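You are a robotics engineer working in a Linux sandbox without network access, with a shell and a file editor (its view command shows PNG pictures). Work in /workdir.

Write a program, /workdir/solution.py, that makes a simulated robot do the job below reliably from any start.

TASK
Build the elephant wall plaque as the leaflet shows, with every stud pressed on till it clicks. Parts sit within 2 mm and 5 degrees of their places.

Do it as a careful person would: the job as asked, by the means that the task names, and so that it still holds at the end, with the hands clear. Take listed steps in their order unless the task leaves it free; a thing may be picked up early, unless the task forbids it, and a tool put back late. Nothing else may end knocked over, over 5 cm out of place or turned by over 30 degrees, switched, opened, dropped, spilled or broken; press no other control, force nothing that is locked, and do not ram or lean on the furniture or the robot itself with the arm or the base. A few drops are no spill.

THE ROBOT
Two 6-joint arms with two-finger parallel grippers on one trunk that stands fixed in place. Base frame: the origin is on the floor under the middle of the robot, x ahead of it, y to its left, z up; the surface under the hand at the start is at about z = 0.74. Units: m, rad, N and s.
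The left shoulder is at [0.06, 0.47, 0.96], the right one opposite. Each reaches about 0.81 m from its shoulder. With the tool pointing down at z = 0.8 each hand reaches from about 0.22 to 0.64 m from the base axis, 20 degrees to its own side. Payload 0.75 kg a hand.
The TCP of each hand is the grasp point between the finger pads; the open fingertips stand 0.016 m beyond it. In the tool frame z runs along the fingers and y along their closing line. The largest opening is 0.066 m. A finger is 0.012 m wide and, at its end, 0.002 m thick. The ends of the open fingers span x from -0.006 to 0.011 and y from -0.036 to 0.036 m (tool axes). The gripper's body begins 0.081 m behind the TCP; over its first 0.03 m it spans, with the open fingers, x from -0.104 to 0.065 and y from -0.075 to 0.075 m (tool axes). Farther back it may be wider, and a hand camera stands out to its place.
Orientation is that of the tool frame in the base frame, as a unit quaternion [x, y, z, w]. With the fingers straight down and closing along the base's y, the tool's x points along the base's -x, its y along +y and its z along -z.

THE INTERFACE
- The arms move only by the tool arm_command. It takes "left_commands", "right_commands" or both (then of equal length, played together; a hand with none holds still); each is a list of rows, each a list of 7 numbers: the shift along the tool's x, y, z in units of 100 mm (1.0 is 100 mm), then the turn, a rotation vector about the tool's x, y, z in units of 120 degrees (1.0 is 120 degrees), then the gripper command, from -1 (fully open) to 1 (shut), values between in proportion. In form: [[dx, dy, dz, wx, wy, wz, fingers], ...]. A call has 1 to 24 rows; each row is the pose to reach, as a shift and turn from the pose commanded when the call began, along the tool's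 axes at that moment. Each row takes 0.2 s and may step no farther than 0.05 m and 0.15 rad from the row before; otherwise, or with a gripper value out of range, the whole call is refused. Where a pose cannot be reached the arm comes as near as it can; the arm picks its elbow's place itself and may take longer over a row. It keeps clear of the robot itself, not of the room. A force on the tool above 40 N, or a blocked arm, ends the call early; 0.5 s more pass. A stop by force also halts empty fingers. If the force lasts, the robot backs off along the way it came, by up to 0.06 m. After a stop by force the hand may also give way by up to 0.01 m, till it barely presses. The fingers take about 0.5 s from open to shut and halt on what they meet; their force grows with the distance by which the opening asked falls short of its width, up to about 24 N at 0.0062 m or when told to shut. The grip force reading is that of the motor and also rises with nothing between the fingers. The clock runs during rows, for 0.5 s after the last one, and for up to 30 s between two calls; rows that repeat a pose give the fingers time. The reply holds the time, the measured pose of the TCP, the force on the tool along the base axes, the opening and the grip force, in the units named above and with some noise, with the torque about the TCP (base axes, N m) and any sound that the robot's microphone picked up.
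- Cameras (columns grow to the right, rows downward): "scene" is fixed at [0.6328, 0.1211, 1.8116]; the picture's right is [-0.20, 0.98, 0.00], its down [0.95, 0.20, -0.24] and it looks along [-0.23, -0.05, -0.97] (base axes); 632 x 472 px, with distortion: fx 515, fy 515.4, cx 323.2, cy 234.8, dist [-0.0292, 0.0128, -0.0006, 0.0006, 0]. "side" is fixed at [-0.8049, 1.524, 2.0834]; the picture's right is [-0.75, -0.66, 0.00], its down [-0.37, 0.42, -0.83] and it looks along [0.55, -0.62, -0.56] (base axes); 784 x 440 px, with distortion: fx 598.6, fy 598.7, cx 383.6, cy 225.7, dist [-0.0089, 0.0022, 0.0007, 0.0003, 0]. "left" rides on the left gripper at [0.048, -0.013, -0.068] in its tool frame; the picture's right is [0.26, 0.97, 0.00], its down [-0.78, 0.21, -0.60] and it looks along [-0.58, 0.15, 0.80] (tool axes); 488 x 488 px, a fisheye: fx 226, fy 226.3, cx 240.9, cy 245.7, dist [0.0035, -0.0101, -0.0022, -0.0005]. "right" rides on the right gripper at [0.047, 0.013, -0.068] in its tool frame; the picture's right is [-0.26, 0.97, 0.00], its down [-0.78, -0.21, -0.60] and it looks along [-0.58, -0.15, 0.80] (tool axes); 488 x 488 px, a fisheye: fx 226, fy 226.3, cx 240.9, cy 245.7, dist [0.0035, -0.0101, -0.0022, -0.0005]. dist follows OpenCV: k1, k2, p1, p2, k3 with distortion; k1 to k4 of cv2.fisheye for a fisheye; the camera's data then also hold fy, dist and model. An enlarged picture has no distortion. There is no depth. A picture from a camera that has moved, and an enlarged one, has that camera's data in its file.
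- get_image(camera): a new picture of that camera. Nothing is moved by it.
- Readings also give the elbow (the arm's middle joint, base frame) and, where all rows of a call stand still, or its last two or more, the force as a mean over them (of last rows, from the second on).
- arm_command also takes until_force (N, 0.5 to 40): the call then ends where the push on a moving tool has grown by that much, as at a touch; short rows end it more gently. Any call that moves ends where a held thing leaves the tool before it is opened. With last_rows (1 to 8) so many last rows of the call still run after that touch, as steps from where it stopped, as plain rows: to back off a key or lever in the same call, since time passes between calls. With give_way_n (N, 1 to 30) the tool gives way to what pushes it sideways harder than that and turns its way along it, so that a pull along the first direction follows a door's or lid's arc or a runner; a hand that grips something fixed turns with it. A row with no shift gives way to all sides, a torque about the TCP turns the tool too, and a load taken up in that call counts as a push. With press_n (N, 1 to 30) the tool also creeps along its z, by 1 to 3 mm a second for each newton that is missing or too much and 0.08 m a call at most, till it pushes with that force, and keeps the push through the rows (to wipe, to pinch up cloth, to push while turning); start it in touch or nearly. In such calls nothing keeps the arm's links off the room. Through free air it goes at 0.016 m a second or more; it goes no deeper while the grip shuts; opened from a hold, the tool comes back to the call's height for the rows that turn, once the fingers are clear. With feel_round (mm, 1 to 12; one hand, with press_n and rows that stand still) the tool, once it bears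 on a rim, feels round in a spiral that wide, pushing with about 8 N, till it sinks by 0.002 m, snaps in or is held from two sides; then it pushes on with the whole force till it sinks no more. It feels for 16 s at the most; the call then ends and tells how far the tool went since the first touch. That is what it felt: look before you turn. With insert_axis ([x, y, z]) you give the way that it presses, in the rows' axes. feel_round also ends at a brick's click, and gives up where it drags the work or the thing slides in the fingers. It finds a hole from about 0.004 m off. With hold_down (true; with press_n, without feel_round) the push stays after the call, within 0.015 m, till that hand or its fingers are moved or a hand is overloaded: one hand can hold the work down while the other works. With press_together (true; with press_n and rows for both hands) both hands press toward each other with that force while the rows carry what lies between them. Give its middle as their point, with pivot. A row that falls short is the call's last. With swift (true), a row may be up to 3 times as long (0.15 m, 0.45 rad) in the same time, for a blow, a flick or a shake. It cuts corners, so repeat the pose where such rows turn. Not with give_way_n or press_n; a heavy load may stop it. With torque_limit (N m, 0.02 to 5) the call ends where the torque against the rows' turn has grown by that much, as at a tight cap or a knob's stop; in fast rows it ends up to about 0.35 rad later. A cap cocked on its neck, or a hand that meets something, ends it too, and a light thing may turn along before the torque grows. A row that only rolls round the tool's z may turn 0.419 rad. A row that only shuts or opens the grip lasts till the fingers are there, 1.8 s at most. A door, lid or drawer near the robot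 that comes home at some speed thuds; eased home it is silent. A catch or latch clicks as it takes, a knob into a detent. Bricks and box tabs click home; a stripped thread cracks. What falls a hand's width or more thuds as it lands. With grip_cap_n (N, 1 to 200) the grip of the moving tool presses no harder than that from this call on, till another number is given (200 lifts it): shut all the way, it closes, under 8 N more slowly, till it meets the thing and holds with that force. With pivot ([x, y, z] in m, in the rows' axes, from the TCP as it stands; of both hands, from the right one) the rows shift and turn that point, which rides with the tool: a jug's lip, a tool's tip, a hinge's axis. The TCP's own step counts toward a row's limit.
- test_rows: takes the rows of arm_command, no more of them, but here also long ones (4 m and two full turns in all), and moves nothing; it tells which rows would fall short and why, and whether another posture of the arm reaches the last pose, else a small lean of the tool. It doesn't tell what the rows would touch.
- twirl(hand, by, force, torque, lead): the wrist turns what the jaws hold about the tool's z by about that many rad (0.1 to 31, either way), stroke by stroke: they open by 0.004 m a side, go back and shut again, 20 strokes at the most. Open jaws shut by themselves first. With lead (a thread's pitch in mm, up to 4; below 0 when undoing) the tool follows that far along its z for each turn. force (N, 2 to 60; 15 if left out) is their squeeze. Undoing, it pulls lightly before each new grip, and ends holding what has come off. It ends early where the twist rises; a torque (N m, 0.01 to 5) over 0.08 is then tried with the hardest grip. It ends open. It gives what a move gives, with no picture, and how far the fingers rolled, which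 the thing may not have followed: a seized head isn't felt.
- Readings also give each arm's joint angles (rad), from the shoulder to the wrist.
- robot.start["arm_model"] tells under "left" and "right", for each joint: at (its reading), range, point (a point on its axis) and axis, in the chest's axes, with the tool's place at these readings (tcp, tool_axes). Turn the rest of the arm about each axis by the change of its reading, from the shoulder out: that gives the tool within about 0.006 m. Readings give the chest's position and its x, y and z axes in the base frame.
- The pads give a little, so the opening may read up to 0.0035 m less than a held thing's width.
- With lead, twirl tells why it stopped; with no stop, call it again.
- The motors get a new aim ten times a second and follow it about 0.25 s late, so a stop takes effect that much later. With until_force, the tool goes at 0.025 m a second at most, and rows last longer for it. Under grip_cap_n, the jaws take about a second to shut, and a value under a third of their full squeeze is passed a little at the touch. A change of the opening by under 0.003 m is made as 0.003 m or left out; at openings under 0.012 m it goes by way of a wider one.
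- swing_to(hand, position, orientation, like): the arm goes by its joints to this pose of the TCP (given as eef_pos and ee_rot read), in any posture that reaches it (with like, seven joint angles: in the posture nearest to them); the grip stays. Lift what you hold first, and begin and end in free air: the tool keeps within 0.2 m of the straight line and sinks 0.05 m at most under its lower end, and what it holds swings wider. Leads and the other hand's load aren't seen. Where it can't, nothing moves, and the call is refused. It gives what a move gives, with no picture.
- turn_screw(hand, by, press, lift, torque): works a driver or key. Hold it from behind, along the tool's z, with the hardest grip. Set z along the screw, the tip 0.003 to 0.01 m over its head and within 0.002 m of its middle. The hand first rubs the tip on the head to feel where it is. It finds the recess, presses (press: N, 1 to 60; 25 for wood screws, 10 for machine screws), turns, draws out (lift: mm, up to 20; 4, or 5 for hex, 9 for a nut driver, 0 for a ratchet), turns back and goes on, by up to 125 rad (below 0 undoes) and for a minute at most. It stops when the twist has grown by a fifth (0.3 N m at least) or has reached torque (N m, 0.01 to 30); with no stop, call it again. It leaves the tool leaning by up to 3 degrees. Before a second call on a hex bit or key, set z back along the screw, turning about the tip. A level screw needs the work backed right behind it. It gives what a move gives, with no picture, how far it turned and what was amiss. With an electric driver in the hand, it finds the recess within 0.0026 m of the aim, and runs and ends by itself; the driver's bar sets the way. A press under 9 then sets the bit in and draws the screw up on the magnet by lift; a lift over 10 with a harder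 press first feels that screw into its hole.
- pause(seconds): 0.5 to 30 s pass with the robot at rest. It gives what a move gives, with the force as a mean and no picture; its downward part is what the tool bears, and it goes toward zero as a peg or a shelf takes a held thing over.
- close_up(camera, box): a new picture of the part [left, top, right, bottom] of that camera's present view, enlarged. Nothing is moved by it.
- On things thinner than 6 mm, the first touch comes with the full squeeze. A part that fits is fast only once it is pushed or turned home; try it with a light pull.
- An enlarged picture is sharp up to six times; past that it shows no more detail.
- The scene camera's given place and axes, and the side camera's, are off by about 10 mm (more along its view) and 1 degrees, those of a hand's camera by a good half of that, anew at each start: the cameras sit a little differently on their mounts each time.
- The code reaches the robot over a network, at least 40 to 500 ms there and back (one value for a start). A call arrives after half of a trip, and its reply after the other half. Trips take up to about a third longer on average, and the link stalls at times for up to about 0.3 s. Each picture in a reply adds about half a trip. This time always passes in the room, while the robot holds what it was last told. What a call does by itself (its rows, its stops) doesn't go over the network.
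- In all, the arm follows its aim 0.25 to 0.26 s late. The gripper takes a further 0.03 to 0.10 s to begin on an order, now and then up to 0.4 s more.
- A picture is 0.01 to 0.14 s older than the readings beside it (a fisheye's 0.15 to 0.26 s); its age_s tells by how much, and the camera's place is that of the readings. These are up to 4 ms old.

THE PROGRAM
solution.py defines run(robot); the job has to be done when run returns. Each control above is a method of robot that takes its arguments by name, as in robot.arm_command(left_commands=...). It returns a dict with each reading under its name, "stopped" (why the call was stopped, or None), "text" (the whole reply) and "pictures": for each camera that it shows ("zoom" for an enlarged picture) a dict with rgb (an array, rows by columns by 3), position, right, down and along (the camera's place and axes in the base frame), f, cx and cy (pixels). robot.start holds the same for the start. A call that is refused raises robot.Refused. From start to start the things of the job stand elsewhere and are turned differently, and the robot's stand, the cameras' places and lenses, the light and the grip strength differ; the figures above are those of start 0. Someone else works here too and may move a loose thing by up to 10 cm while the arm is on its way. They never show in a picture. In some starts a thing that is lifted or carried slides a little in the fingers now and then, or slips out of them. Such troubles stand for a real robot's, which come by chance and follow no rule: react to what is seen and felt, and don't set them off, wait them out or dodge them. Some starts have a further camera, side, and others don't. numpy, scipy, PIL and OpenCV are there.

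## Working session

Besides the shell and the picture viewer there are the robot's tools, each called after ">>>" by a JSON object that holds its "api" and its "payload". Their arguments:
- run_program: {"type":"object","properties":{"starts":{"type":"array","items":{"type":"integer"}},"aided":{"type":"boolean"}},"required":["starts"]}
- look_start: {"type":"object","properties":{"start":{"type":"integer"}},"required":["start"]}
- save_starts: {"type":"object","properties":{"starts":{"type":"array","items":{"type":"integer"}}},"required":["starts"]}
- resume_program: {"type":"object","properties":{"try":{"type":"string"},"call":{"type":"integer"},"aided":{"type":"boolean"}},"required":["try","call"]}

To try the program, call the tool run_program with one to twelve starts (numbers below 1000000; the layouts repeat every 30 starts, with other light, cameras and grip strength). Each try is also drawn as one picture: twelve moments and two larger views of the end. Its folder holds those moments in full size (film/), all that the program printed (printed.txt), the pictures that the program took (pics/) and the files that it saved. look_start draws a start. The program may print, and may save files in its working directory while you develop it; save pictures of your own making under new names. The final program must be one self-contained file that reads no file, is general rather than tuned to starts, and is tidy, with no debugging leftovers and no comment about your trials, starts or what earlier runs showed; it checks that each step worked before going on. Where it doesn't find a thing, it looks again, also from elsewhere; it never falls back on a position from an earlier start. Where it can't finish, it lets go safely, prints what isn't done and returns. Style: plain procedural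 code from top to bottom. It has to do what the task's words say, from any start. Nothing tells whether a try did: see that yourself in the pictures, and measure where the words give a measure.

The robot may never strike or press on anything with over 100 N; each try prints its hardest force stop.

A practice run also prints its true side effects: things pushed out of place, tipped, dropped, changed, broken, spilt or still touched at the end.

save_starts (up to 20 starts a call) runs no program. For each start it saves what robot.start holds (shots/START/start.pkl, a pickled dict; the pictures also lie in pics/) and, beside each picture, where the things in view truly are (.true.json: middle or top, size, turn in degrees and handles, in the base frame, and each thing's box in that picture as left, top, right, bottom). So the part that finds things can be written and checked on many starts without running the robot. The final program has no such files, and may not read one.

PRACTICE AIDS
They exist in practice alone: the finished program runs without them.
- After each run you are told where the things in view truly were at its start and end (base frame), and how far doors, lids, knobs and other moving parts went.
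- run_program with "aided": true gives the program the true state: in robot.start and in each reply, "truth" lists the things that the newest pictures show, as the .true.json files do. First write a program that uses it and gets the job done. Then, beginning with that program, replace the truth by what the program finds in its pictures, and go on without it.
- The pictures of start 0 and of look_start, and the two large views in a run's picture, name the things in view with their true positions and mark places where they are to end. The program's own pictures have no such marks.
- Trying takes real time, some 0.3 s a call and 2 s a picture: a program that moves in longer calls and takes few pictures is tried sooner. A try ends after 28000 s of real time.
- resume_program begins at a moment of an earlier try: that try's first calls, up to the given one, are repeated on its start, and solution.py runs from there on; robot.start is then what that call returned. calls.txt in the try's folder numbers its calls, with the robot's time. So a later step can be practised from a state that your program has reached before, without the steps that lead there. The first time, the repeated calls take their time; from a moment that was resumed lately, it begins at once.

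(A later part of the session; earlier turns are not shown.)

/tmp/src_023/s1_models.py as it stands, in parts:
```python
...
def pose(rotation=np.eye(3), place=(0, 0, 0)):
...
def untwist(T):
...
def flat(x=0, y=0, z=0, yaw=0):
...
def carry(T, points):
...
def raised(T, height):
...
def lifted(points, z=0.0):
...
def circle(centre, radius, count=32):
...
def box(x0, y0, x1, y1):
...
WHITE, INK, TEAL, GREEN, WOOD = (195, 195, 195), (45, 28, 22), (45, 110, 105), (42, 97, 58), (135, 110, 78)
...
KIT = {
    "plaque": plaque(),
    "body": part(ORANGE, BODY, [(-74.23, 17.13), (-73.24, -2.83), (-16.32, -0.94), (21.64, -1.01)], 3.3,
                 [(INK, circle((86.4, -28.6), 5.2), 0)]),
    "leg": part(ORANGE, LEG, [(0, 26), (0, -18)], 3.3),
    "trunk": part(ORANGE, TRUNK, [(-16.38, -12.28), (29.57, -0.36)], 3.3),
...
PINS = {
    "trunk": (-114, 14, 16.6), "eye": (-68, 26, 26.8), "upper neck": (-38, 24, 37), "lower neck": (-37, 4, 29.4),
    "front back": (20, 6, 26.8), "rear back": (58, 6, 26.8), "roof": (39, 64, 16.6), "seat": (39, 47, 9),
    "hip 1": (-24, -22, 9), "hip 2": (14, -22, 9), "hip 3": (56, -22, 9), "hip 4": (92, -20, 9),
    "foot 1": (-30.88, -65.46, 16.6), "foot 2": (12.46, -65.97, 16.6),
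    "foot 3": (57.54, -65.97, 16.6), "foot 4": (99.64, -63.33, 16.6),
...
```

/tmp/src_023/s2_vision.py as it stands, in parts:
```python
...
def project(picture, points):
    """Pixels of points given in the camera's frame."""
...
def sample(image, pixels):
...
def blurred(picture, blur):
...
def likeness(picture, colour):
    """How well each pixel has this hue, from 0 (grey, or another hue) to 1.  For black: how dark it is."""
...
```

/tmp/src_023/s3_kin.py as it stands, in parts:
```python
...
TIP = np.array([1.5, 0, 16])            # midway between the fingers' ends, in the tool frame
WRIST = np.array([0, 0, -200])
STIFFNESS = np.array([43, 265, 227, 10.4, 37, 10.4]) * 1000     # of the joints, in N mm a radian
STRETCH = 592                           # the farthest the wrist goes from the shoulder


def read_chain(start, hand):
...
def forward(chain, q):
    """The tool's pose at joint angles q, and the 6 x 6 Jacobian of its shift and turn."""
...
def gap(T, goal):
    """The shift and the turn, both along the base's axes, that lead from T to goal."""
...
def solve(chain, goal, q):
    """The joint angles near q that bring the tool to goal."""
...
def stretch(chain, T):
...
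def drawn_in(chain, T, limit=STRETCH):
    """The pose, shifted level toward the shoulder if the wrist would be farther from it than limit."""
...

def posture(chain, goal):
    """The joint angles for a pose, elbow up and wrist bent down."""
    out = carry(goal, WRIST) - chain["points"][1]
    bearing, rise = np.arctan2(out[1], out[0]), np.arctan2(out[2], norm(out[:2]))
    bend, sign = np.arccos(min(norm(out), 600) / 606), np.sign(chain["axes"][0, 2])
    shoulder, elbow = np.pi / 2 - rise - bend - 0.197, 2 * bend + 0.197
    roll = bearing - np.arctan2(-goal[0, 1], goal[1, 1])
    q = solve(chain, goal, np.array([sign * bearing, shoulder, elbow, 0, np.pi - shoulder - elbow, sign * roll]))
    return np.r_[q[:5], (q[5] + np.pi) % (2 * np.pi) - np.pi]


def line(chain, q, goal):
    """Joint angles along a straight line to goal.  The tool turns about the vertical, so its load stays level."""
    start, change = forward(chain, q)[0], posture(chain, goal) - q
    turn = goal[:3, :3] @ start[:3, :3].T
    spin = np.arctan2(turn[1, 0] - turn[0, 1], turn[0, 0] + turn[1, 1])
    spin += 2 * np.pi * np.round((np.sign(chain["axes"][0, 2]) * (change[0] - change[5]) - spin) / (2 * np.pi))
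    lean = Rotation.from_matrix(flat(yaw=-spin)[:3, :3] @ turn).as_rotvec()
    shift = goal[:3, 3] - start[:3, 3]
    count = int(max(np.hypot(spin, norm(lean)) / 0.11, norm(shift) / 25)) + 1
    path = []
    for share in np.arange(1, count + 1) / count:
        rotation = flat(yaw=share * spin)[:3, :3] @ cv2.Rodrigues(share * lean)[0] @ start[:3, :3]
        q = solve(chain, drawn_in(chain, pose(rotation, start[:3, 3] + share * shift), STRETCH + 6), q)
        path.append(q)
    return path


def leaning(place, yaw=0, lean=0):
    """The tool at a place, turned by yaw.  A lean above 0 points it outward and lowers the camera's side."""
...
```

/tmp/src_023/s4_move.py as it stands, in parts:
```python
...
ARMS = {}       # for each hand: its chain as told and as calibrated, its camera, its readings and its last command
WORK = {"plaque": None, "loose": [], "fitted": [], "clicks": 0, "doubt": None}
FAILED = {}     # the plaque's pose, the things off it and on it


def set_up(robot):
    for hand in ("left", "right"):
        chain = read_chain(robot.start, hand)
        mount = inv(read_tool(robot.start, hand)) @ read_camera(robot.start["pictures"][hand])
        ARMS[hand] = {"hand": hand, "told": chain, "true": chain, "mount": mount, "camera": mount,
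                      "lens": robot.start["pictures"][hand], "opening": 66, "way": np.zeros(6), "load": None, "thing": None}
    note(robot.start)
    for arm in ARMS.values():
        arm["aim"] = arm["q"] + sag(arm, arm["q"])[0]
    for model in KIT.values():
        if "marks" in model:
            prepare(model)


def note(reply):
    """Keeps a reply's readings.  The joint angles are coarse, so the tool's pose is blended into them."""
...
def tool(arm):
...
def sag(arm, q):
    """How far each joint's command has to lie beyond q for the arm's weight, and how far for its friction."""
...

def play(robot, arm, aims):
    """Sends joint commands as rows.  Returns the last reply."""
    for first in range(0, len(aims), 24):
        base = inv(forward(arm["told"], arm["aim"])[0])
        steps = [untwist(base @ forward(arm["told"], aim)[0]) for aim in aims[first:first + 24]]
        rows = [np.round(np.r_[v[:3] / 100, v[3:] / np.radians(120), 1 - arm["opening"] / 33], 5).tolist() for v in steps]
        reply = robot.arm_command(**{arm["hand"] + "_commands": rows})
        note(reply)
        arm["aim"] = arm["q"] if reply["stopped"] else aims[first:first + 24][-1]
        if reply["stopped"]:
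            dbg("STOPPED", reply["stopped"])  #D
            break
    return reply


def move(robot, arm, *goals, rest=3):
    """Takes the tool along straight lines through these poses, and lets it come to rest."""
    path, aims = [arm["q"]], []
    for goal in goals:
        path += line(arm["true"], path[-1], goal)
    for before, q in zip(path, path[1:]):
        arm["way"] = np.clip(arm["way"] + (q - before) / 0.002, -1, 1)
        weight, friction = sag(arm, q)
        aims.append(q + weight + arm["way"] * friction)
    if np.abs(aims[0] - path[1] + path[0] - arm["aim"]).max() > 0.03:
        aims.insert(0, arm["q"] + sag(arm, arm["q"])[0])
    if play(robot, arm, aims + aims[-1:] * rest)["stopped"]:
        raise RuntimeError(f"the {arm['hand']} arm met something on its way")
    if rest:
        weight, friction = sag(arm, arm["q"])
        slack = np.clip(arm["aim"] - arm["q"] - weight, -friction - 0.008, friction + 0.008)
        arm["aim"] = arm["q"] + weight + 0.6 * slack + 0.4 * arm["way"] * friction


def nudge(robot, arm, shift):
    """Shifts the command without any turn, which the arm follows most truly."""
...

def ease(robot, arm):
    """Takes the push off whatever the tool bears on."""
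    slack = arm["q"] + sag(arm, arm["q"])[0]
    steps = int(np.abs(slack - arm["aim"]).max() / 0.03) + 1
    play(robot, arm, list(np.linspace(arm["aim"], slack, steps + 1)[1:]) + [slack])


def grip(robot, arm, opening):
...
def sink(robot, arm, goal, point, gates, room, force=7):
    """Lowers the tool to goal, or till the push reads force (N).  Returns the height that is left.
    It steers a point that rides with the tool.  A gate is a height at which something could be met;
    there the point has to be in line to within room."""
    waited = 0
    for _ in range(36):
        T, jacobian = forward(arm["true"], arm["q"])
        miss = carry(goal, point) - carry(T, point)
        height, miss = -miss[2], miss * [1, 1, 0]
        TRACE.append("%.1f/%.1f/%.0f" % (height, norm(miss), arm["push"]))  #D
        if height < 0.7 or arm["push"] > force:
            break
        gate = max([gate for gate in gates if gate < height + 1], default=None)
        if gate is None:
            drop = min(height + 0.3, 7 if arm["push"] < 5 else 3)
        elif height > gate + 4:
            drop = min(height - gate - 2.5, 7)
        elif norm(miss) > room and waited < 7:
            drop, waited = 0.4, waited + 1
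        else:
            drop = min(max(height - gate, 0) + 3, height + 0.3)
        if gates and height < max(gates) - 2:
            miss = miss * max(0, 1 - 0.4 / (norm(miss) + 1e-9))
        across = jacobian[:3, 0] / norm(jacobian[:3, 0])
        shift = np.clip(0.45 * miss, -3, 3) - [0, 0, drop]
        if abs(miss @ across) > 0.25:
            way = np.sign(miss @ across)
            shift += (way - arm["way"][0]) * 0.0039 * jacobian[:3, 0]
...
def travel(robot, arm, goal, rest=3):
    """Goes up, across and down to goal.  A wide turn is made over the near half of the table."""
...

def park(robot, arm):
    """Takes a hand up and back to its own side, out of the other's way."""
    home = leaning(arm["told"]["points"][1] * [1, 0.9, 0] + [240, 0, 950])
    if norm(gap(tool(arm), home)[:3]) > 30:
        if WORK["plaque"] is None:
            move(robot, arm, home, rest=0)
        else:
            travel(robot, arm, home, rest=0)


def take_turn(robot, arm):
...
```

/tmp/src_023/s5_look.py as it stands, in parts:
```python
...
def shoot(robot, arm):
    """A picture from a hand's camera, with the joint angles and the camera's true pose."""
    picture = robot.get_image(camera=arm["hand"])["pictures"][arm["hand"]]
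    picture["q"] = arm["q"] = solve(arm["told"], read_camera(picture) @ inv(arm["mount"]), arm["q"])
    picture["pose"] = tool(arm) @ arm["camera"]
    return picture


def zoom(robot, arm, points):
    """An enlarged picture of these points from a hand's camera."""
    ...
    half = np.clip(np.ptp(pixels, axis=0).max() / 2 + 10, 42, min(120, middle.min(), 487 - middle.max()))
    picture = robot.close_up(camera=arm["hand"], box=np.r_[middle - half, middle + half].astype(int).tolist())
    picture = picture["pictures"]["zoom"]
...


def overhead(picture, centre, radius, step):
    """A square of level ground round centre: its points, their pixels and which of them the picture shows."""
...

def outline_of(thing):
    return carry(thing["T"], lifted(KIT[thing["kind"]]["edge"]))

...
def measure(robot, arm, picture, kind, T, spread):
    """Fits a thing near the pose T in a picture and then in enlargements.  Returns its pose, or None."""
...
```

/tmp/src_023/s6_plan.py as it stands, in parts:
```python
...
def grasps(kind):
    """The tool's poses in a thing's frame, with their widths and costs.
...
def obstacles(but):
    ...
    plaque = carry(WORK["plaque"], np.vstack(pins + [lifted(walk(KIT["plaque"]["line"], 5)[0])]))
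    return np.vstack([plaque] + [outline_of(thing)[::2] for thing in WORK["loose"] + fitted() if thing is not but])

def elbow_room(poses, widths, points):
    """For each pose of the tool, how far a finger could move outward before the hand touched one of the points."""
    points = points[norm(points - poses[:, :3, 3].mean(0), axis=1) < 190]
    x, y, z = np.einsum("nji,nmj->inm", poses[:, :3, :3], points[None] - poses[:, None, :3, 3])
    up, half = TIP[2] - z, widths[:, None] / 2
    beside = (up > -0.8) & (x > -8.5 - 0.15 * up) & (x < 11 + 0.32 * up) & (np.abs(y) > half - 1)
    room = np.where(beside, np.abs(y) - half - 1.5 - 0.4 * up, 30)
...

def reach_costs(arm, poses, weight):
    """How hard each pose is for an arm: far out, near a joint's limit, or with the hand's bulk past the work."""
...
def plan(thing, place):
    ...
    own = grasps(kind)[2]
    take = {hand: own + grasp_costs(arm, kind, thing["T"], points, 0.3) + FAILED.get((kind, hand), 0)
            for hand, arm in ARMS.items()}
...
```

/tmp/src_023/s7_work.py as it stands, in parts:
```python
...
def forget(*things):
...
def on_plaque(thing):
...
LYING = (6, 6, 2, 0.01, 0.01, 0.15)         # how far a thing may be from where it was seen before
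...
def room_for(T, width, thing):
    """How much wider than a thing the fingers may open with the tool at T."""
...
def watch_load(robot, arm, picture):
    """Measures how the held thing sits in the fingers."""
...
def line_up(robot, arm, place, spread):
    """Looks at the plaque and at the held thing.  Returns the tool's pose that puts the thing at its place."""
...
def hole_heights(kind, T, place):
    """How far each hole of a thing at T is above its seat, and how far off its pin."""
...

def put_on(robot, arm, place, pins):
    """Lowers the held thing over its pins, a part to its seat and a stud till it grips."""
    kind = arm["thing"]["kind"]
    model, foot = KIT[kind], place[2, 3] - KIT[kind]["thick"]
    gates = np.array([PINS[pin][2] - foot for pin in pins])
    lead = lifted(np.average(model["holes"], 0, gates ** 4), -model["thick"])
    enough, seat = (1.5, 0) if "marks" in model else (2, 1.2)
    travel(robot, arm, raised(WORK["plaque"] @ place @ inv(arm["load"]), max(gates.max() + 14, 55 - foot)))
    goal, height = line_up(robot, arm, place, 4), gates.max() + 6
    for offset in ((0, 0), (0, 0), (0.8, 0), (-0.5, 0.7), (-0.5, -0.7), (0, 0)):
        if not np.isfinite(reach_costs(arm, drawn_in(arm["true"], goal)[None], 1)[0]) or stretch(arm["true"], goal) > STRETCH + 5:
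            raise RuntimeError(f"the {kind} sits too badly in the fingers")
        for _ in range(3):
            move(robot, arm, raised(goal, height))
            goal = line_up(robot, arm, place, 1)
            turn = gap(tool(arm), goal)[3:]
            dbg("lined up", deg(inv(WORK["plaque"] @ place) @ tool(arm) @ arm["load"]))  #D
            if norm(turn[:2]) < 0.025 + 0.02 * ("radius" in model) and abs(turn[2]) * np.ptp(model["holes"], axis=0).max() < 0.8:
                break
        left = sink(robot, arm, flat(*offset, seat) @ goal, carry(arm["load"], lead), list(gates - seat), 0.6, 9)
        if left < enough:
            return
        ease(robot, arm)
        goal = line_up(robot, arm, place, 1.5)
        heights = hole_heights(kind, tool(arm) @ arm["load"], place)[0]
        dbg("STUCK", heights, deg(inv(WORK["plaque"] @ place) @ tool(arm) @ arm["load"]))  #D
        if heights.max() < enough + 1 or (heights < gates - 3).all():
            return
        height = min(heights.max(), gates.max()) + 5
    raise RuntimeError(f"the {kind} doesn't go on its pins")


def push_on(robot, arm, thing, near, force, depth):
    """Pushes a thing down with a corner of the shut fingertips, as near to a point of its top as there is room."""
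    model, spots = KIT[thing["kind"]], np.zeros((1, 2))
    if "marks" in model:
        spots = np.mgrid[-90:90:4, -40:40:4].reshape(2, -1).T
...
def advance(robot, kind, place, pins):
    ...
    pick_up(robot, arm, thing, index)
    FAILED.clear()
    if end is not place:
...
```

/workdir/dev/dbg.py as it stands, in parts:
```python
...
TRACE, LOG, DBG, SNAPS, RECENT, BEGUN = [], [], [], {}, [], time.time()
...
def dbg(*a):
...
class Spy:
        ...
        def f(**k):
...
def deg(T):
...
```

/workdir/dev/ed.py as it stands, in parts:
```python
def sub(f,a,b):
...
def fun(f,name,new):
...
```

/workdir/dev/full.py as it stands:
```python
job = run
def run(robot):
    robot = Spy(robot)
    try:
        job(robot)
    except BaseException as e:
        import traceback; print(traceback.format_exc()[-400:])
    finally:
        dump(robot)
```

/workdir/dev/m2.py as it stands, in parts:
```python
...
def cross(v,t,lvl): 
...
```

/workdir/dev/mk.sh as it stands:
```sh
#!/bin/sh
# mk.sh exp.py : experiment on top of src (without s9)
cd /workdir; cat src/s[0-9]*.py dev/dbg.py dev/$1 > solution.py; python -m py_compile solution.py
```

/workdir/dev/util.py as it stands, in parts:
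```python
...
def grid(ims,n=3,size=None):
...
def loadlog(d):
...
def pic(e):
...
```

View /tmp/a.png

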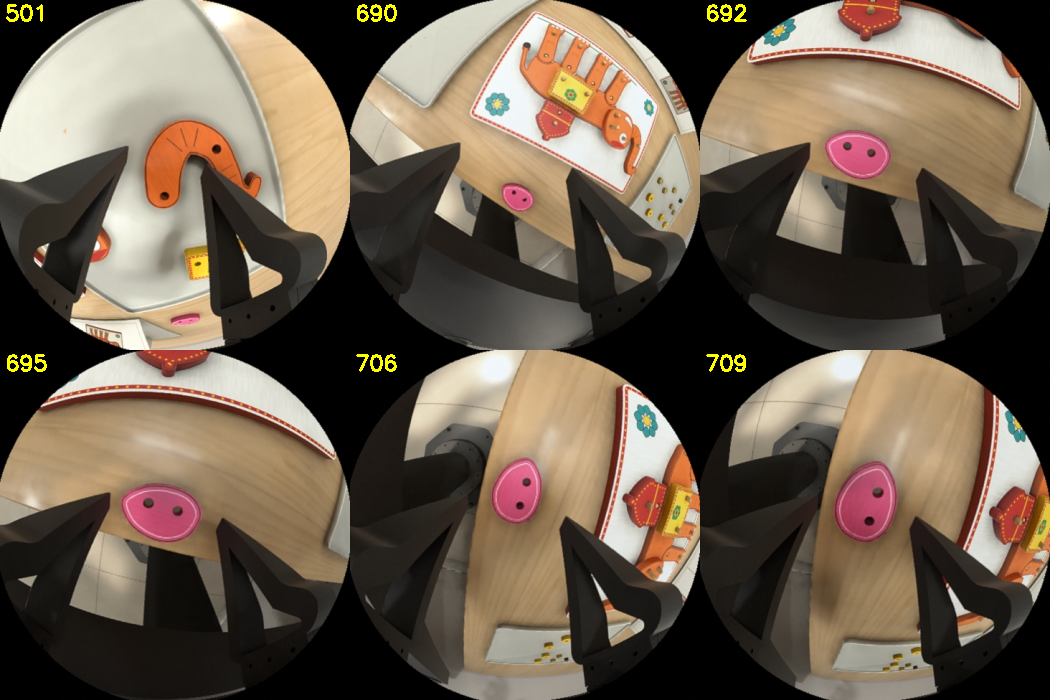

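```bash
cd /workdir/dev; python q1.py 023_start5 620 640 | cut -c1-150; cat > q3.py <<'E'
from util import *
ims=[cv2.resize(cv2.imread(f'/workdir/shots/{s}/pics/000_scene.png'),(253,189),interpolation=cv2.INTER_AREA) for s in range(20)]
grid(ims,5)
E
python q3.py
```

```text
620 l 24 [385.  361.8 918.8] [ 0.28 -0.01  2.09 -3.06 -0.95 -0.73] aim [-0.27  0.06  1.88 -3.21 -1.2   1.18] F [ 6. -2. -1.] w66  
621 l 24 [395.6 351.5 925.2] [ 0.3   0.02  2.02 -3.06 -0.99 -2.87] aim [-0.33  0.08  1.85 -3.19 -1.22 -1.06] F [-4.  1.  0.] w66  
622 l 24 [395.2 351.1 925.2] [ 0.3   0.02  2.02 -3.06 -0.99 -3.04] aim [-0.33  0.08  1.85 -3.2  -1.22 -3.66] F [ 0. -1.  1.] w66  
623 l 15 [395.2 351.8 925.1] [ 0.3   0.02  2.02 -3.06 -0.99 -3.05] aim [ 0.29  0.02  2.   -3.07 -1.   -3.06] F [-2.  1. -0.] w66  
625 r 3 [ 289.8 -420.8  956.3] [ 0.2  -0.36  2.29  0.01  1.19  0.24] aim [ 0.2  -0.36  2.27  0.01  1.2   0.24] F [ 1. -1.  1.] w66  
626 l 24 [387.9 349.  927.2] [ 0.32 -0.02  2.06 -3.06 -0.96 -2.79] aim [ 0.38 -0.07  2.04 -3.3  -1.22 -0.24] F [ 8. -2.  1.] w66  
627 l 24 [396.2 354.7 926.4] [ 0.29 -0.01  2.05 -3.06 -0.94 -2.44] aim [ 0.24 -0.28  2.22 -3.16 -1.22  2.19] F [-6.  1. -2.] w66  
628 l 24 [385.3 334.5 929.8] [ 0.36 -0.    2.03 -3.06 -0.99 -2.57] aim [ 0.23 -0.38  2.28 -3.2  -1.26  1.98] F [-5.  1. -2.] w66  
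629 l 24 [385.3 334.2 930.1] [ 0.36 -0.    2.03 -3.06 -0.99 -3.05] aim [ 0.23 -0.38  2.28 -3.2  -1.26 -0.62] F [-1.  0. -1.] w66  
630 l 21 [385.5 334.4 930.2] [ 0.36 -0.    2.03 -3.06 -0.99 -3.05] aim [ 0.23 -0.38  2.28 -3.2  -1.26 -2.9 ] F [-0.  0. -1.] w66  
631 r 19 [410.5 -81.6 941.7] [ 0.83  0.61  1.07  0.01  1.44 -0.64] aim [ 0.84  0.6   1.05  0.01  1.45 -0.65] F [-8. -9. -1.] w66  
633 l 14 [390.7 326.6 932.6] [ 0.37  0.01  2.   -3.06 -0.99 -3.06] aim [ 0.36 -0.01  2.02 -3.06 -1.   -3.05] F [-7.  2. -1.] w66  
634 r 2 [411.8 -80.7 941.4] [ 0.83  0.61  1.07  0.01  1.43 -0.64] aim [ 0.83  0.58  1.06  0.01  1.44 -0.64] F [8. 8. 2.] w66  
635 l 3 [391.  326.3 932.9] [ 0.37  0.01  2.   -3.06 -0.99 -3.06] aim [ 0.36 -0.01  2.02 -3.06 -1.   -3.05] F [-5.  3. -0.] w66  
636 r 16 [ 296.4 -420.1  955.1] [ 0.2  -0.34  2.28  0.01  1.18  0.23] aim [ 0.2  -0.36  2.26  0.01  1.2   0.24] F [5. 1. 1.] w66  
637 l 24 [396.7 317.7 936.9] [ 0.39  0.01  1.99 -3.06 -0.97 -2.85] aim [ 0.48  0.15  1.78 -3.28 -1.27 -0.23] F [-4.  2. -1.] w66  
638 l 24 [396.2 317.8 936.8] [ 0.39  0.01  1.99 -3.06 -0.97 -2.36] aim [ 0.45  0.12  1.8  -3.2  -1.23  1.88] F [-5.  3. -1.] w66  
639 l 24 [395.8 317.7 936.7] [ 0.39  0.01  1.99 -3.06 -0.98 -3.06] aim [ 0.45  0.12  1.79 -3.2  -1.23 -0.72] F [-6.  3. -2.] w66  
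640 l 24 [395.8 316.7 936.9] [ 0.39  0.01  1.99 -3.06 -0.98 -3.06] aim [ 0.45  0.12  1.79 -3.2  -1.23 -3.32] F [-5.  2. -2.] w66  
```

View /tmp/a.png

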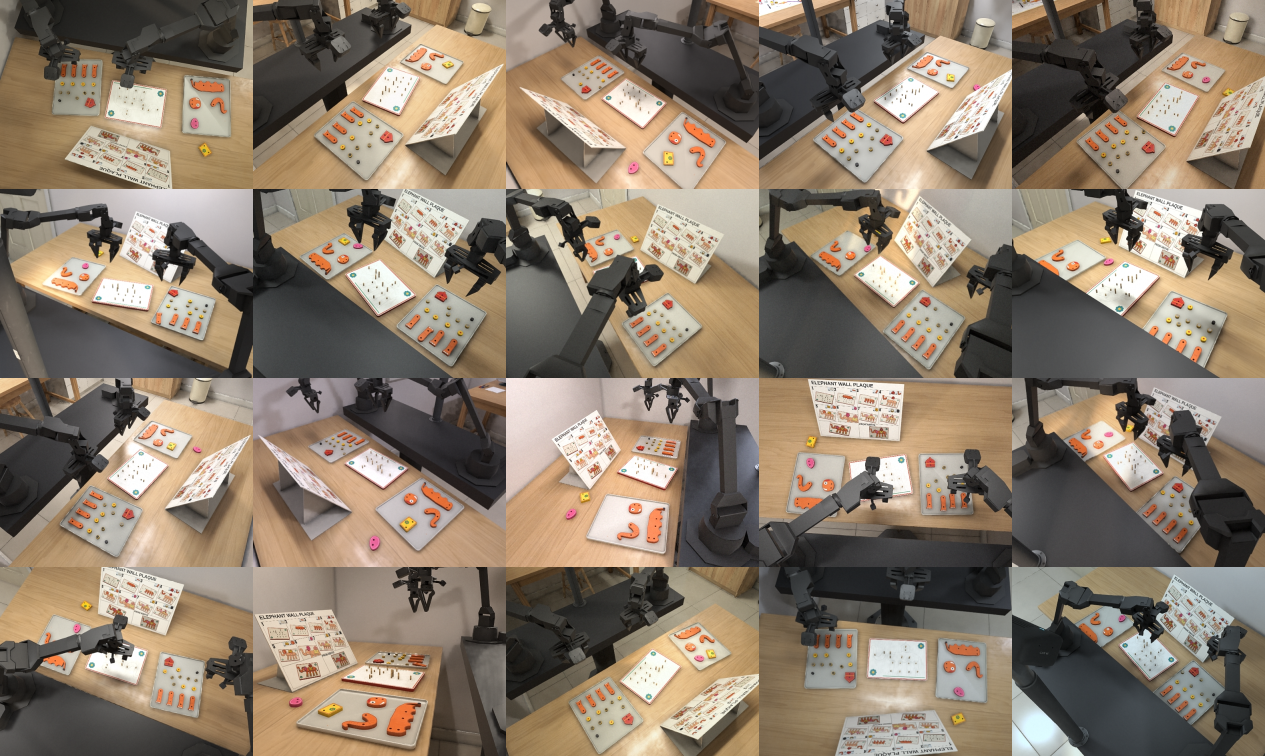

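```bash
cd /workdir/dev; cat ed.py; cat > /tmp/e.py <<'E'
from ed import *
sub('s3_kin.py','''def posture(chain, goal):''','''def wrist_bends(chain, poses):
    """For poses of the tool: the forearm's direction, the elbow's axis and how far the wrist bends down about it."""
    out = poses[:, :3, :3] @ WRIST + poses[:, :3, 3] - chain["points"][1]
    bearing = np.arctan2(out[:, 1], out[:, 0])
    slope = np.arctan2(out[:, 2], norm(out[:, :2], axis=1)) - np.arccos(np.minimum(norm(out, axis=1), 600) / 606)
    forearm = np.c_[np.cos(bearing) * np.cos(slope), np.sin(bearing) * np.cos(slope), np.sin(slope)]
    hinge, along = np.c_[-np.sin(bearing), np.cos(bearing), 0 * bearing], poses[:, :3, 2]
    return forearm, hinge, np.arctan2((np.cross(forearm, along) * hinge).sum(1), (forearm * along).sum(1))


def kept_bent(chain, T):
    """The pose, tipped inward where the wrist would be so straight that it might flip over."""
    _, hinge, bend = wrist_bends(chain, T[None])
    return pose(cv2.Rodrigues(hinge[0] * max(0, BEND - bend[0]))[0] @ T[:3, :3], T[:3, 3])


def posture(chain, goal):''')
sub('s3_kin.py','''        q = solve(chain, drawn_in(chain, pose(rotation, start[:3, 3] + share * shift), STRETCH + 6), q)
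''','''        T = kept_bent(chain, pose(rotation, start[:3, 3] + share * shift))
        q = solve(chain, drawn_in(chain, T, STRETCH + 6), q)
''')
sub('s3_kin.py','''start, change = forward(chain, q)[0], posture(chain, goal) - q''','''start, change = forward(chain, q)[0], posture(chain, kept_bent(chain, goal)) - q''')
sub('s3_kin.py','''from the shoulder
''','''from the shoulder
BEND = 0.3                              # the least it is bent
''')
fun('s6_plan.py','reach_costs','''def reach_costs(arm, poses, weight, margin=1):
    """How hard each pose is for an arm: far out, near a joint's limit, or with the hand's bulk past the work."""
    out = poses[:, :3, :3] @ WRIST + poses[:, :3, 3] - arm["true"]["points"][1]
    length = np.maximum(norm(out, axis=1), norm(out + [0, 0, 55 * margin], axis=1))
    forearm, _, bend = wrist_bends(arm["true"], poses)
    x, y, _ = np.einsum("nji,nj->in", poses[:, :3, :3], forearm)
    roll = np.abs(np.arctan2(y, -x))
    bulk = np.einsum("nij,mj->nmi", poses[:, :3, :3], lifted(box(-104, -45, 65, 45), -81)) + poses[:, None, :3, 3]
    far = np.maximum(carry(WORK["plaque"], lifted(KIT["plaque"]["line"]))[:, 0].max() - 25, poses[:, 0, 3] + 10)
    past = (bulk[..., 0] - 0.3 * (bulk[..., 2] - WORK["plaque"][2, 3])).max(1) - far
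    cost = weight * (np.maximum(length - 490, 0) / 46) ** 2 + (np.maximum(past, 0) / 15) ** 2 + np.maximum(roll - 2.5, 0) * 3
    within_reach = (length < STRETCH + 5 * (1 - margin)) & (roll < 2.98 - 0.18 * margin) & (bend > BEND + 0.1 * margin)
    return np.where(within_reach, cost, np.inf)
''')
fun('s4_move.py','play','''def play(robot, arm, aims):
    """Sends joint commands as rows, split where a step would be too long.  Returns the last reply."""
    path = [arm["aim"]]
    for aim in aims:
        step = gap(forward(arm["told"], path[-1])[0], forward(arm["told"], aim)[0])
        path += list(np.linspace(path[-1], aim, int(max(norm(step[:3]) / 42, norm(step[3:]) / 0.135)) + 2)[1:])
    for first in range(1, len(path), 24):
        base = inv(forward(arm["told"], arm["aim"])[0])
        steps = [untwist(base @ forward(arm["told"], aim)[0]) for aim in path[first:first + 24]]
        rows = [np.round(np.r_[v[:3] / 100, v[3:] / np.radians(120), 1 - arm["opening"] / 33], 5).tolist() for v in steps]
        reply = robot.arm_command(**{arm["hand"] + "_commands": rows})
        note(reply)
        arm["aim"] = arm["q"] if reply["stopped"] else path[first:first + 24][-1]
        if reply["stopped"]:
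            dbg("STOPPED", reply["stopped"])  #D
            break
    return reply
''')
sub('s4_move.py','''    if np.abs(aims[0] - path[1] + path[0] - arm["aim"]).max() > 0.03:
        aims.insert(0, arm["q"] + sag(arm, arm["q"])[0])
    if play(robot, arm, aims + aims[-1:] * rest)["stopped"]:
        raise RuntimeError(f"the {arm['hand']} arm met something on its way")
''','''    stopped = play(robot, arm, aims + aims[-1:] * rest)["stopped"]
    if stopped or np.abs(arm["q"] - path[-1]).max() > 0.3:
        raise RuntimeError(f"the {arm['hand']} arm didn't get to its goal ({stopped or 'it went astray'})")
''')
fun('s4_move.py','ease','''def ease(robot, arm):
    """Takes the push off whatever the tool bears on."""
    play(robot, arm, [arm["q"] + sag(arm, arm["q"])[0]] * 2)
''')
sub('s4_move.py','''        elif height > gate + 4:
            drop = min(height - gate - 2.5, 7)
        elif norm(miss) > room and waited < 7:
            drop, waited = 0.4, waited + 1
''','''        elif height > gate + 5:
            drop = min(height - gate - 3.5, 7)
        elif norm(miss) > room and waited < 9:
            drop, waited = 0.4 * (height > gate + 1.6), waited + 1
''')
sub('s4_move.py','''        if height < 0.7 or arm["push"] > force:''','''        if height < 0.7 or arm["push"] > force + max(0, stretch(arm["true"], T) - 520) / 25:''')
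fun('s4_move.py','press','''def bearing_on(arm, point, forces):
    """How far beyond its place each soft joint has to be commanded for these forces at a point of the tool."""
    T, jacobian = forward(arm["true"], arm["q"])
    return np.asarray(forces) @ (jacobian[:3] + np.cross(jacobian[3:].T, T[:3, :3] @ point).T) / STIFFNESS


def wriggle(robot, arm, point):
    """Bears lightly on a point of the tool and leans to all sides, so that a hole slips over its pin's bevel."""
    slack = arm["q"] + sag(arm, arm["q"])[0]
    leans = np.vstack([circle((0, 0), 1.6, 14), np.zeros((2, 2))])
    before = carry(tool(arm), point)  #D
    play(robot, arm, list(slack + bearing_on(arm, point, lifted(leans, -10))))
    dbg("wriggle", carry(tool(arm), point) - before, arm["push"])  #D


def press(robot, arm, point, force, depth):
    """Pushes a point of the tool straight down, harder each time, till a click, this force (N) or this depth."""
    clicks, start, slack, sunk = WORK["clicks"], tool(arm), arm["aim"] - arm["q"], 0
    for push in np.arange(4, force + 8, 4):
        aim = solve(arm["true"], raised(start, -sunk), arm["q"]) + slack + bearing_on(arm, point, (0, 0, -push))
        reply = play(robot, arm, [aim] * 2)
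        sunk = carry(start, point)[2] - carry(tool(arm), point)[2]
        TRACE.append("%.1f(%.1f,%.1f)%.0fN" % (sunk, *(carry(tool(arm), point) - carry(start, point))[:2], arm["push"]))  #D
        if reply["stopped"] or WORK["clicks"] > clicks or arm["push"] > force or sunk > depth:
            break
    dbg("press", " ".join(TRACE)); TRACE.clear()  #D
    ease(robot, arm)
''')
sub('s4_move.py','''def park(robot, arm):
    """Takes a hand up and back to its own side, out of the other's way."""
    home = leaning(arm["told"]["points"][1] * [1, 0.9, 0] + [240, 0, 950])
    if norm(gap(tool(arm), home)[:3]) > 30:
''','''def park(robot, arm):
    """Takes a hand up and back to its own side, out of the other's way.  A wrist that has flipped is swung back."""
    home = leaning(arm["told"]["points"][1] * [1, 0.9, 0] + [240, 0, 950])
    if flipped(arm):
        nudge(robot, arm, np.array([0, 0, 100]))
        note(robot.swing_to(hand=arm["hand"], position=(home[:3, 3] / 1000).tolist(), orientation=[0, 1, 0, 0],
                            like=np.insert(posture(arm["told"], home), 2, 0).tolist()))
        arm["aim"] = posture(arm["told"], home)
    elif norm(gap(tool(arm), home)[:3]) > 30:
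''')
sub('s4_move.py','''def park(robot, arm):''','''def flipped(arm):
    return arm["q"][4] < 0 or abs(arm["q"][3]) > 2


def park(robot, arm):''')
sub('s4_move.py','''WORK = {"plaque": None, "loose": [], "fitted": [], "clicks": 0, "doubt": None}
FAILED = {}     # the plaque's pose, the things off it and on it
''','''FAILED = {}     # for a kind of thing and a hand: the added cost of the grasps that have gone wrong
WORK = {
    "plaque": None,             # its pose
    "loose": [],                # the things that are yet to be fitted
    "fitted": [],               # kinds and their places on the plaque
    "rim": np.zeros((0, 3)),    # points on a tray's rim
    "clicks": 0,                # how many were heard
    "doubt": None,              # a place that needs another look
}
''')
sub('s7_work.py','''    for arm in ARMS.values():
        ease(robot, arm)
        if arm["thing"]''','''    for arm in ARMS.values():
        ease(robot, arm)
        if flipped(arm):
            park(robot, arm)
        if arm["thing"]''')
sub('s6_plan.py','''np.vstack([plaque] + [''','''np.vstack([plaque, WORK["rim"]] + [''')
sub('s5_look.py','''def outline_of(thing):''','''def rim_near(picture, thing):
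    """Points round a thing where grey borders on the table's wood: a tray's rim."""
    points, pixels, shown = overhead(picture, thing["T"][:3, 3], norm(KIT[thing["kind"]]["edge"], axis=1).max() + 30, 1.5)
    rgb = sample(blurred(picture, 0.5), pixels)
    wood = (sample(likeness(picture, WOOD), pixels) > 0.55) & (rgb.max(-1) > 50) & shown
    grey = (np.ptp(rgb, axis=-1) < 0.2 * rgb.max(-1)) & (rgb.max(-1) > 70) & shown
    wood, grey = (cv2.morphologyEx(mask.astype(np.uint8), cv2.MORPH_OPEN, np.ones((5, 5))) for mask in (wood, grey))
    return points[(cv2.dilate(wood, np.ones((7, 7))) & grey) > 0][::3]


def outline_of(thing):''')
E
cp /tmp/e.py e_.py; python e_.py; cat > q4.py <<'E'
from util import *
ims=[]
for run in sys.argv[1:]:
    L=loadlog(run)
    lines=open(f'/workdir/runs/{run}/dbg.txt').read().split('\n')
    for n,l in enumerate(lines):
        if 'PLAN' not in l: continue
        i=int(l[1:l.index(']')])
        k=next((k for k in range(i,len(L)-1) if L[k]['name']=='get_image'),None)
        if k is None or L[k+1]['name']!='close_up': continue
        z=list(L[k+1]['pics'].values())[0]
        if 'fit' not in z: continue
        kind,fit=z['fit']; th={'kind':kind,'T':fit['T']}; WORK['plaque']=L[k]['plaque']
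        if on_plaque(th): continue
        p=pic(L[k]); r=rim_near(p,th)
        d=min([norm(outline_of(th)-q,axis=1).min() for q in r],default=99)
        if d<22:
            im=p['rgb'][:,:,::-1].copy()
            for q in project(p,carry(inv(p['pose']),r)): cv2.circle(im,tuple(q.round().astype(int)),1,(255,0,0),-1)
            im=im[60:380,84:404].copy(); cv2.putText(im,'%s %d %.0f'%(run[-2:],k+1,d),(5,25),0,.8,(0,255,255),2); ims.append(im)
print(len(ims)); grid(ims[:24],6,200)
E
python q4.py 023_start5 023_start1 023_start3 023_start13
```

```text
def sub(f,a,b):
    f='/workdir/src/'+f; s=open(f).read(); assert s.count(a)==1,(f,a[:60],s.count(a)); open(f,'w').write(s.replace(a,b))
def fun(f,name,new):
    import re
    f='/workdir/src/'+f; s=open(f).read(); m=re.search(r'^def %s\(.*?(?=^\S|\Z)'%name,s.replace('def %s('%name,'def %s('%name),re.S|re.M)
    i=s.index('def %s('%name); m=re.search(r'\n+(?=\S)|\n*\Z',s[i+4:]); j=i+4+m.start()
    open(f,'w').write(s[:i]+new.strip('\n')+s[j:] if new.strip() else s[:i]+s[j:].lstrip('\n'))
33
```

View /tmp/a.png

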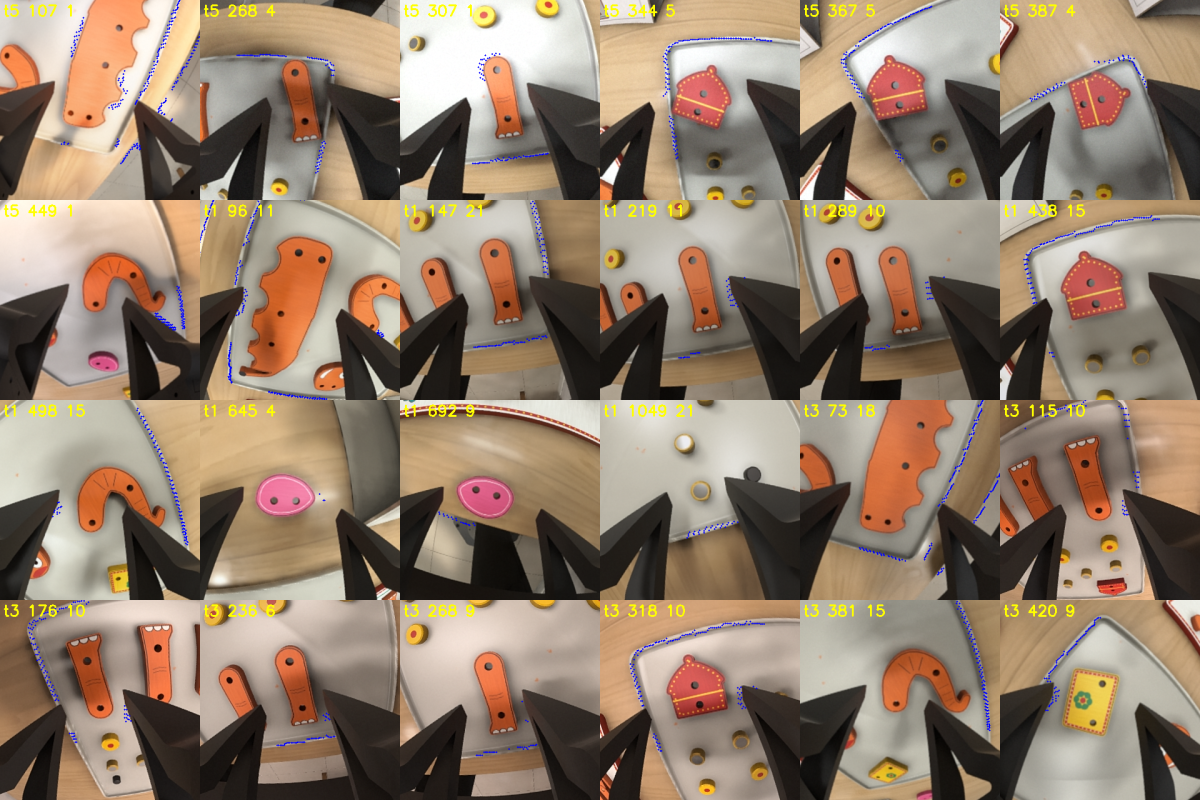

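```bash
cd /workdir/dev; cat > e_.py <<'E'
from ed import *
fun('s5_look.py','rim_near','''def rim_near(picture, thing):
    """Points round a thing where grey borders on the table's wood: a tray's rim."""
    points, pixels, shown = overhead(picture, thing["T"][:3, 3], norm(KIT[thing["kind"]]["edge"], axis=1).max() + 40, 1.5)
    rgb = sample(blurred(picture, 0.5), pixels)
    bright = shown & (rgb.max(-1) > 0.55 * np.percentile(rgb.max(-1), 70))
    wood = (bright & (sample(likeness(picture, WOOD), pixels) > 0.55)).astype(np.uint8)
    for other in WORK["loose"]:
        cv2.fillPoly(wood, [((outline_of(other) - points[0, 0])[:, :2] / 1.5).astype(np.int32)], 0)
    wood = cv2.dilate(cv2.morphologyEx(wood, cv2.MORPH_OPEN, np.ones((8, 8))), np.ones((7, 7)))
    return points[(wood > 0) & bright & (np.ptp(rgb, axis=-1) < 0.2 * rgb.max(-1))][::2]
''')
sub('s6_plan.py','''np.vstack([plaque, WORK["rim"]] + [''','''np.vstack([plaque] + [''')
sub('s4_move.py','''    "rim": np.zeros((0, 3)),    # points on a tray's rim
''','')
E
python e_.py; sed -i "s/p=pic(L\[k\]); r=/WORK['loose']=[th]; p=pic(L[k]); r=/; s/if d<22/if d<14/" q4.py; python q4.py 023_start5 023_start1 023_start3 023_start13 021_start2 021_start0
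```

```text
13
```

View /tmp/a.png

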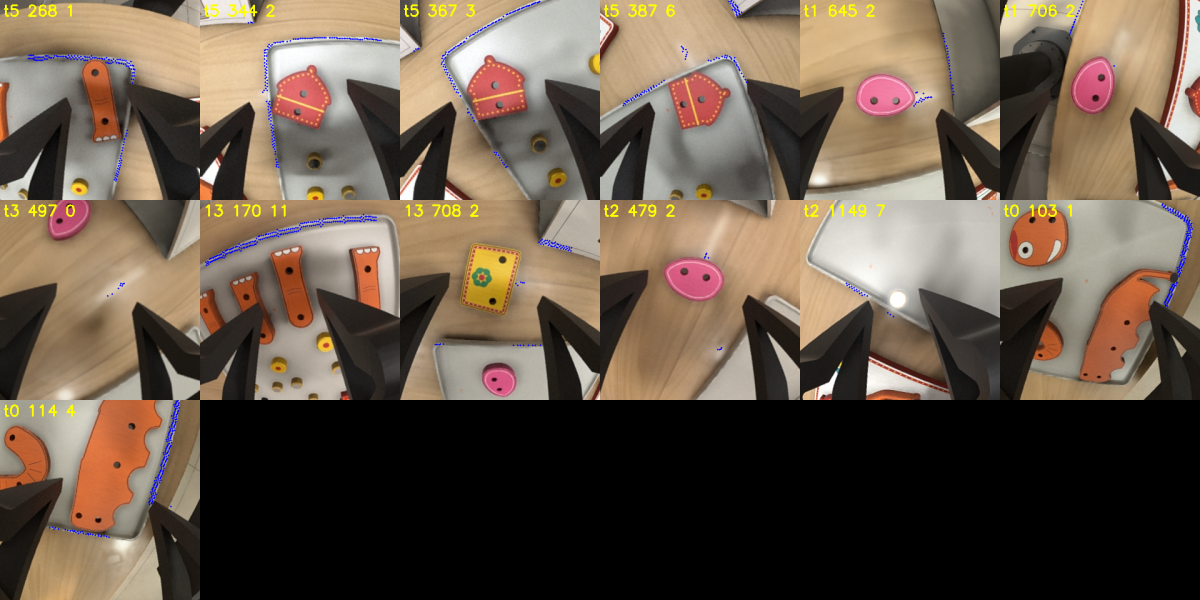

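```bash
cd /workdir/dev; cat > e_.py <<'E'
from ed import *
sub('s5_look.py','''    wood = cv2.dilate(cv2.morphologyEx(wood, cv2.MORPH_OPEN, np.ones((8, 8))), np.ones((7, 7)))
    return points[(wood > 0) & bright & (np.ptp(rgb, axis=-1) < 0.2 * rgb.max(-1))][::2]
''','''    grey = (np.ptp(rgb, axis=-1) < 0.2 * rgb.max(-1)).astype(np.uint8)
    wood, grey = (cv2.morphologyEx(mask, cv2.MORPH_OPEN, np.ones((8, 8))) for mask in (wood, grey))
    return points[bright & (grey & cv2.dilate(wood, np.ones((7, 7))) > 0)][::2]
''')
fun('s7_work.py','pick_up','''def mind_rim(picture, thing, index):
    """Makes the grasps dearer where a tray's rim is in the fingers' way.  Returns the room that one of them has."""
    poses, widths, _ = grasps(thing["kind"])
    room = elbow_room(thing["T"] @ poses, widths, rim_near(picture, thing))
    if room[index] < 4 and not SHUNNED:
        SHUNNED.update({(thing["kind"], hand): np.maximum(7 - room, 0) ** 2 / 4 for hand in ARMS})
        raise RuntimeError(f"a tray's rim is in the way beside the {thing['kind']}")
    return room[index]


def pick_up(robot, arm, thing, index):
    """Takes a loose thing by one of its grasps and lifts it."""
    kind, (poses, widths, _) = thing["kind"], grasps(thing["kind"])
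    grasp, width = poses[index], widths[index]
    take_turn(robot, arm)
    arm["opening"] = min(66, width + room_for(thing["T"] @ grasp, width, thing))
    travel(robot, arm, raised(thing["T"] @ grasp, 38))
    for height in (16, 0):
        picture = shoot(robot, arm)
        seen = measure(robot, arm, picture, kind, thing["T"], LYING)
        if seen is None:
            forget(thing)
            WORK["doubt"] = thing["T"][:3, 3]
            raise RuntimeError(f"the {kind} isn't where it was")
        thing["T"] = seen
        if height:
            if not on_plaque(thing):
                arm["opening"] = min(arm["opening"], width + 2 * max(4, mind_rim(picture, thing, index) - 1.5))
            move(robot, arm, raised(seen @ grasp, height))
    alike = norm(poses[:, :2, 3] - grasp[:2, 3], axis=1) / 8 + 3 * (1 - np.abs(poses[:, :2, 1] @ grasp[:2, 1])) < 1
    SHUNNED[kind, arm["hand"]] = SHUNNED.get((kind, arm["hand"]), 0) + 2 * alike
    WORK["doubt"] = thing["T"][:3, 3]
    left = sink(robot, arm, thing["T"] @ grasp, TIP, [9], 1.5)
    if left > 3:
        raise RuntimeError(f"the fingers don't get down beside the {kind}")
    grip(robot, arm, 0)
    dbg("picked", kind, "left %.1f" % left, "width %.1f/%.1f" % (arm["width"], width))  #D
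    if not -4.5 < arm["width"] - width < 3:
        grip(robot, arm, width + 10)
        raise RuntimeError(f"the fingers have missed the {kind}")
    arm["load"], arm["thing"] = inv(tool(arm)) @ thing["T"], thing
    WORK["doubt"] = None
    move(robot, arm, raised(tool(arm), 30))
    watch_load(robot, arm, shoot(robot, arm))
''')
sub('s7_work.py','FAILED.clear()','SHUNNED.clear()')
sub('s6_plan.py','FAILED.get','SHUNNED.get')
sub('s4_move.py','FAILED = {}     # for a kind of thing and a hand: the added cost of the grasps that have gone wrong','SHUNNED = {}    # for a kind of thing and a hand: an added cost for each grasp, after a trouble')
fun('s7_work.py','put_on','''def put_on(robot, arm, place, pins):
    """Lowers the held thing over its pins, as far as it slides."""
    kind = arm["thing"]["kind"]
    model, foot = KIT[kind], place[2, 3] - KIT[kind]["thick"]
    enough, seat = (1.5, 0) if "marks" in model else (2, 1.2)
    gates = np.array([PINS[pin][2] - foot for pin in pins])
    lead = lifted(np.average(model["holes"], 0, gates ** 4), -model["thick"])
    travel(robot, arm, raised(WORK["plaque"] @ place @ inv(arm["load"]), max(gates.max() + 14, 55 - foot)))
    goal, height = line_up(robot, arm, place, 4), gates.max() + 7
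    for offset in ((0, 0), (0, 0), (0, 0), (0.7, 0), (-0.4, 0.6), (-0.4, -0.6)):
        if not np.isfinite(reach_costs(arm, goal[None], 1, 0)[0]):
            raise RuntimeError(f"the {kind} sits too badly in the fingers")
        for _ in range(3):
            rising = tool(arm)[2, 3] < goal[2, 3] + height + 4
            move(robot, arm, *[raised(goal, height + 6)] * int(rising), raised(goal, height))
            goal = line_up(robot, arm, place, 1)
            turn = gap(tool(arm), goal)[3:]
            dbg("lined up", deg(inv(WORK["plaque"] @ place) @ tool(arm) @ arm["load"]))  #D
            if norm(turn[:2]) < 0.025 + 0.02 * ("radius" in model) and abs(turn[2]) * np.ptp(model["holes"], axis=0).max() < 0.8:
                break
        descent = flat(*offset, seat) @ goal, carry(arm["load"], lead), list(gates - seat), 0.6, 8
        left = sink(robot, arm, *descent)
        if np.abs(left + seat - gates + 0.9).min() < 1.3:
            wriggle(robot, arm, descent[1])
            left = sink(robot, arm, *descent)
        if left < enough:
            return
        ease(robot, arm)
        goal = line_up(robot, arm, place, 1.5)
        heights = hole_heights(kind, tool(arm) @ arm["load"], place)[0]
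        dbg("STUCK", heights, deg(inv(WORK["plaque"] @ place) @ tool(arm) @ arm["load"]))  #D
        if heights.max() < enough + 1 or (heights < gates - 3).all():
            return
        height = min(heights.max(), gates.max()) + 6
    raise RuntimeError(f"the {kind} doesn't go on its pins")
''')
sub('s6_plan.py','''    points = points[norm(points - poses[:, :3, 3].mean(0), axis=1) < 190]
    x, y, z = np.einsum("nji,nmj->inm", poses[:, :3, :3], points[None] - poses[:, None, :3, 3])
''','''    points, back = points[norm(points - poses[:, :3, 3].mean(0), axis=1) < 190], inv(poses).astype(np.float32)
    x, y, z = np.moveaxis(back[:, :3, :3] @ points.T.astype(np.float32) + back[:, :3, 3:], 1, 0)
''')
sub('s6_plan.py','''widths[:, None] / 2
''','''widths[:, None].astype(np.float32) / 2
''')
sub('s6_plan.py','up, half = TIP[2] - z,','up, half = float(TIP[2]) - z,')
E
python e_.py; cat d2.py | head -30; free -m; time python d2.py 38 5 16 17 2>&1 | cut -c1-250 | tail
```

```text
from util import *
SHOW=0
for k in KIT if SHOW else []:
    if k!='plaque': t=time.time(); P=pinches(KIT[k]); print(k,len(P),[(m.round().tolist(),round(np.degrees(a)),round(w)) for m,a,w in P if 0<=a<3.1 and 'marks' in KIT[k]])
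SH=float(sys.argv[1])
for s in (map(int,sys.argv[2].split(',')) if len(sys.argv)>2 else range(20)):
    st=pickle.load(open(f'../shots/{s}/start.pkl','rb')); ARMS.clear()
    for h in ('left','right'): c=read_chain(st,h); ARMS[h]={'hand':h,'true':c,'told':c}
    tr=truth(s); pl=[t for t in tr if 'plaque' in t['name']][0]; WORK['plaque']=flat(*(np.array(pl['centre'][:2])*1000),753,np.radians(pl['yaw'])); WORK['fitted']=[]; x0=WORK['plaque'][0,3]; WORK['plaque'][0,3]-=np.clip(x0-400,0,SH)
    WORK['loose']=[{'kind':[k for k in KIT if t['name'].endswith(k)][0],'T':flat(*(np.array(t['centre'])*1000+[0,0,5]),np.radians(t['yaw']))} for t in tr if t is not pl]
    out=[]; t0=time.time()
    for kind,layers,pins in STEPS:
        place=place_of(kind,layers,pins); c=[t for t in WORK['loose'] if t['kind']==kind]
        fake=not c and 'stud' in kind
        if fake: m=[t for t in tr if 'stud' in t['name']][-1]; c=[{'kind':kind,'T':flat(*(np.array(m['centre'])*1000+[-30,-25,5]))}]
        if not c: out.append('?'); WORK['fitted'].append((kind,place)); continue
        th=c[0]; txt=''
        for leg in range(4):
            cost,arm,g,end=plan(th,place)
            if not np.isfinite(cost): txt+='XXX'; break
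            txt+='%s%d'%(arm['hand'][0].upper(),round(np.degrees(LEANS[g%len(LEANS)])))
            if end is place: txt+=':%.0f'%cost; break
            th['T']=WORK['plaque']@end
        WORK['loose']=[t for t in WORK['loose'] if t is not th]; WORK['fitted'].append((kind,place)); out.append(txt)
    print(s,WORK['plaque'][:2,3].round(),'%.0fs'%(time.time()-t0),' '.join(out),flush=True)
               total        used        free      shared  buff/cache   available
Mem:            3984         345        3403          13         470        3639
Swap:              0           0           0
5 [432. 121.] 3s L-9:1 R-17L0:1 R-9L9:1 R-17:4 R9:4 R-25L-25:2 L0:0 L30L-17:0 L-9:1 L-25:2 R-9L-17:1 R-25:3 R-25:2 R-25:1 R-17L-17:1 R-9L-17:1 R-17L-25:1 R-17L-17:1 R-17L-25:1 R-9L-17:1
real	0m3.144s
user	0m3.255s
sys	0m0.056s
```

```bash
cd /workdir/dev; python d2.py 38 2>&1 | cut -c1-200 | grep XXX; cd ..; sh dev/mk.sh full.py; rm -rf /tmp/src_024; cp -r src /tmp/src_024; df -h /workdir | tail -1; du -sh runs
```

```text
/dev/vda        252G  3.9G   78G   5% /
2.3G	runs
```

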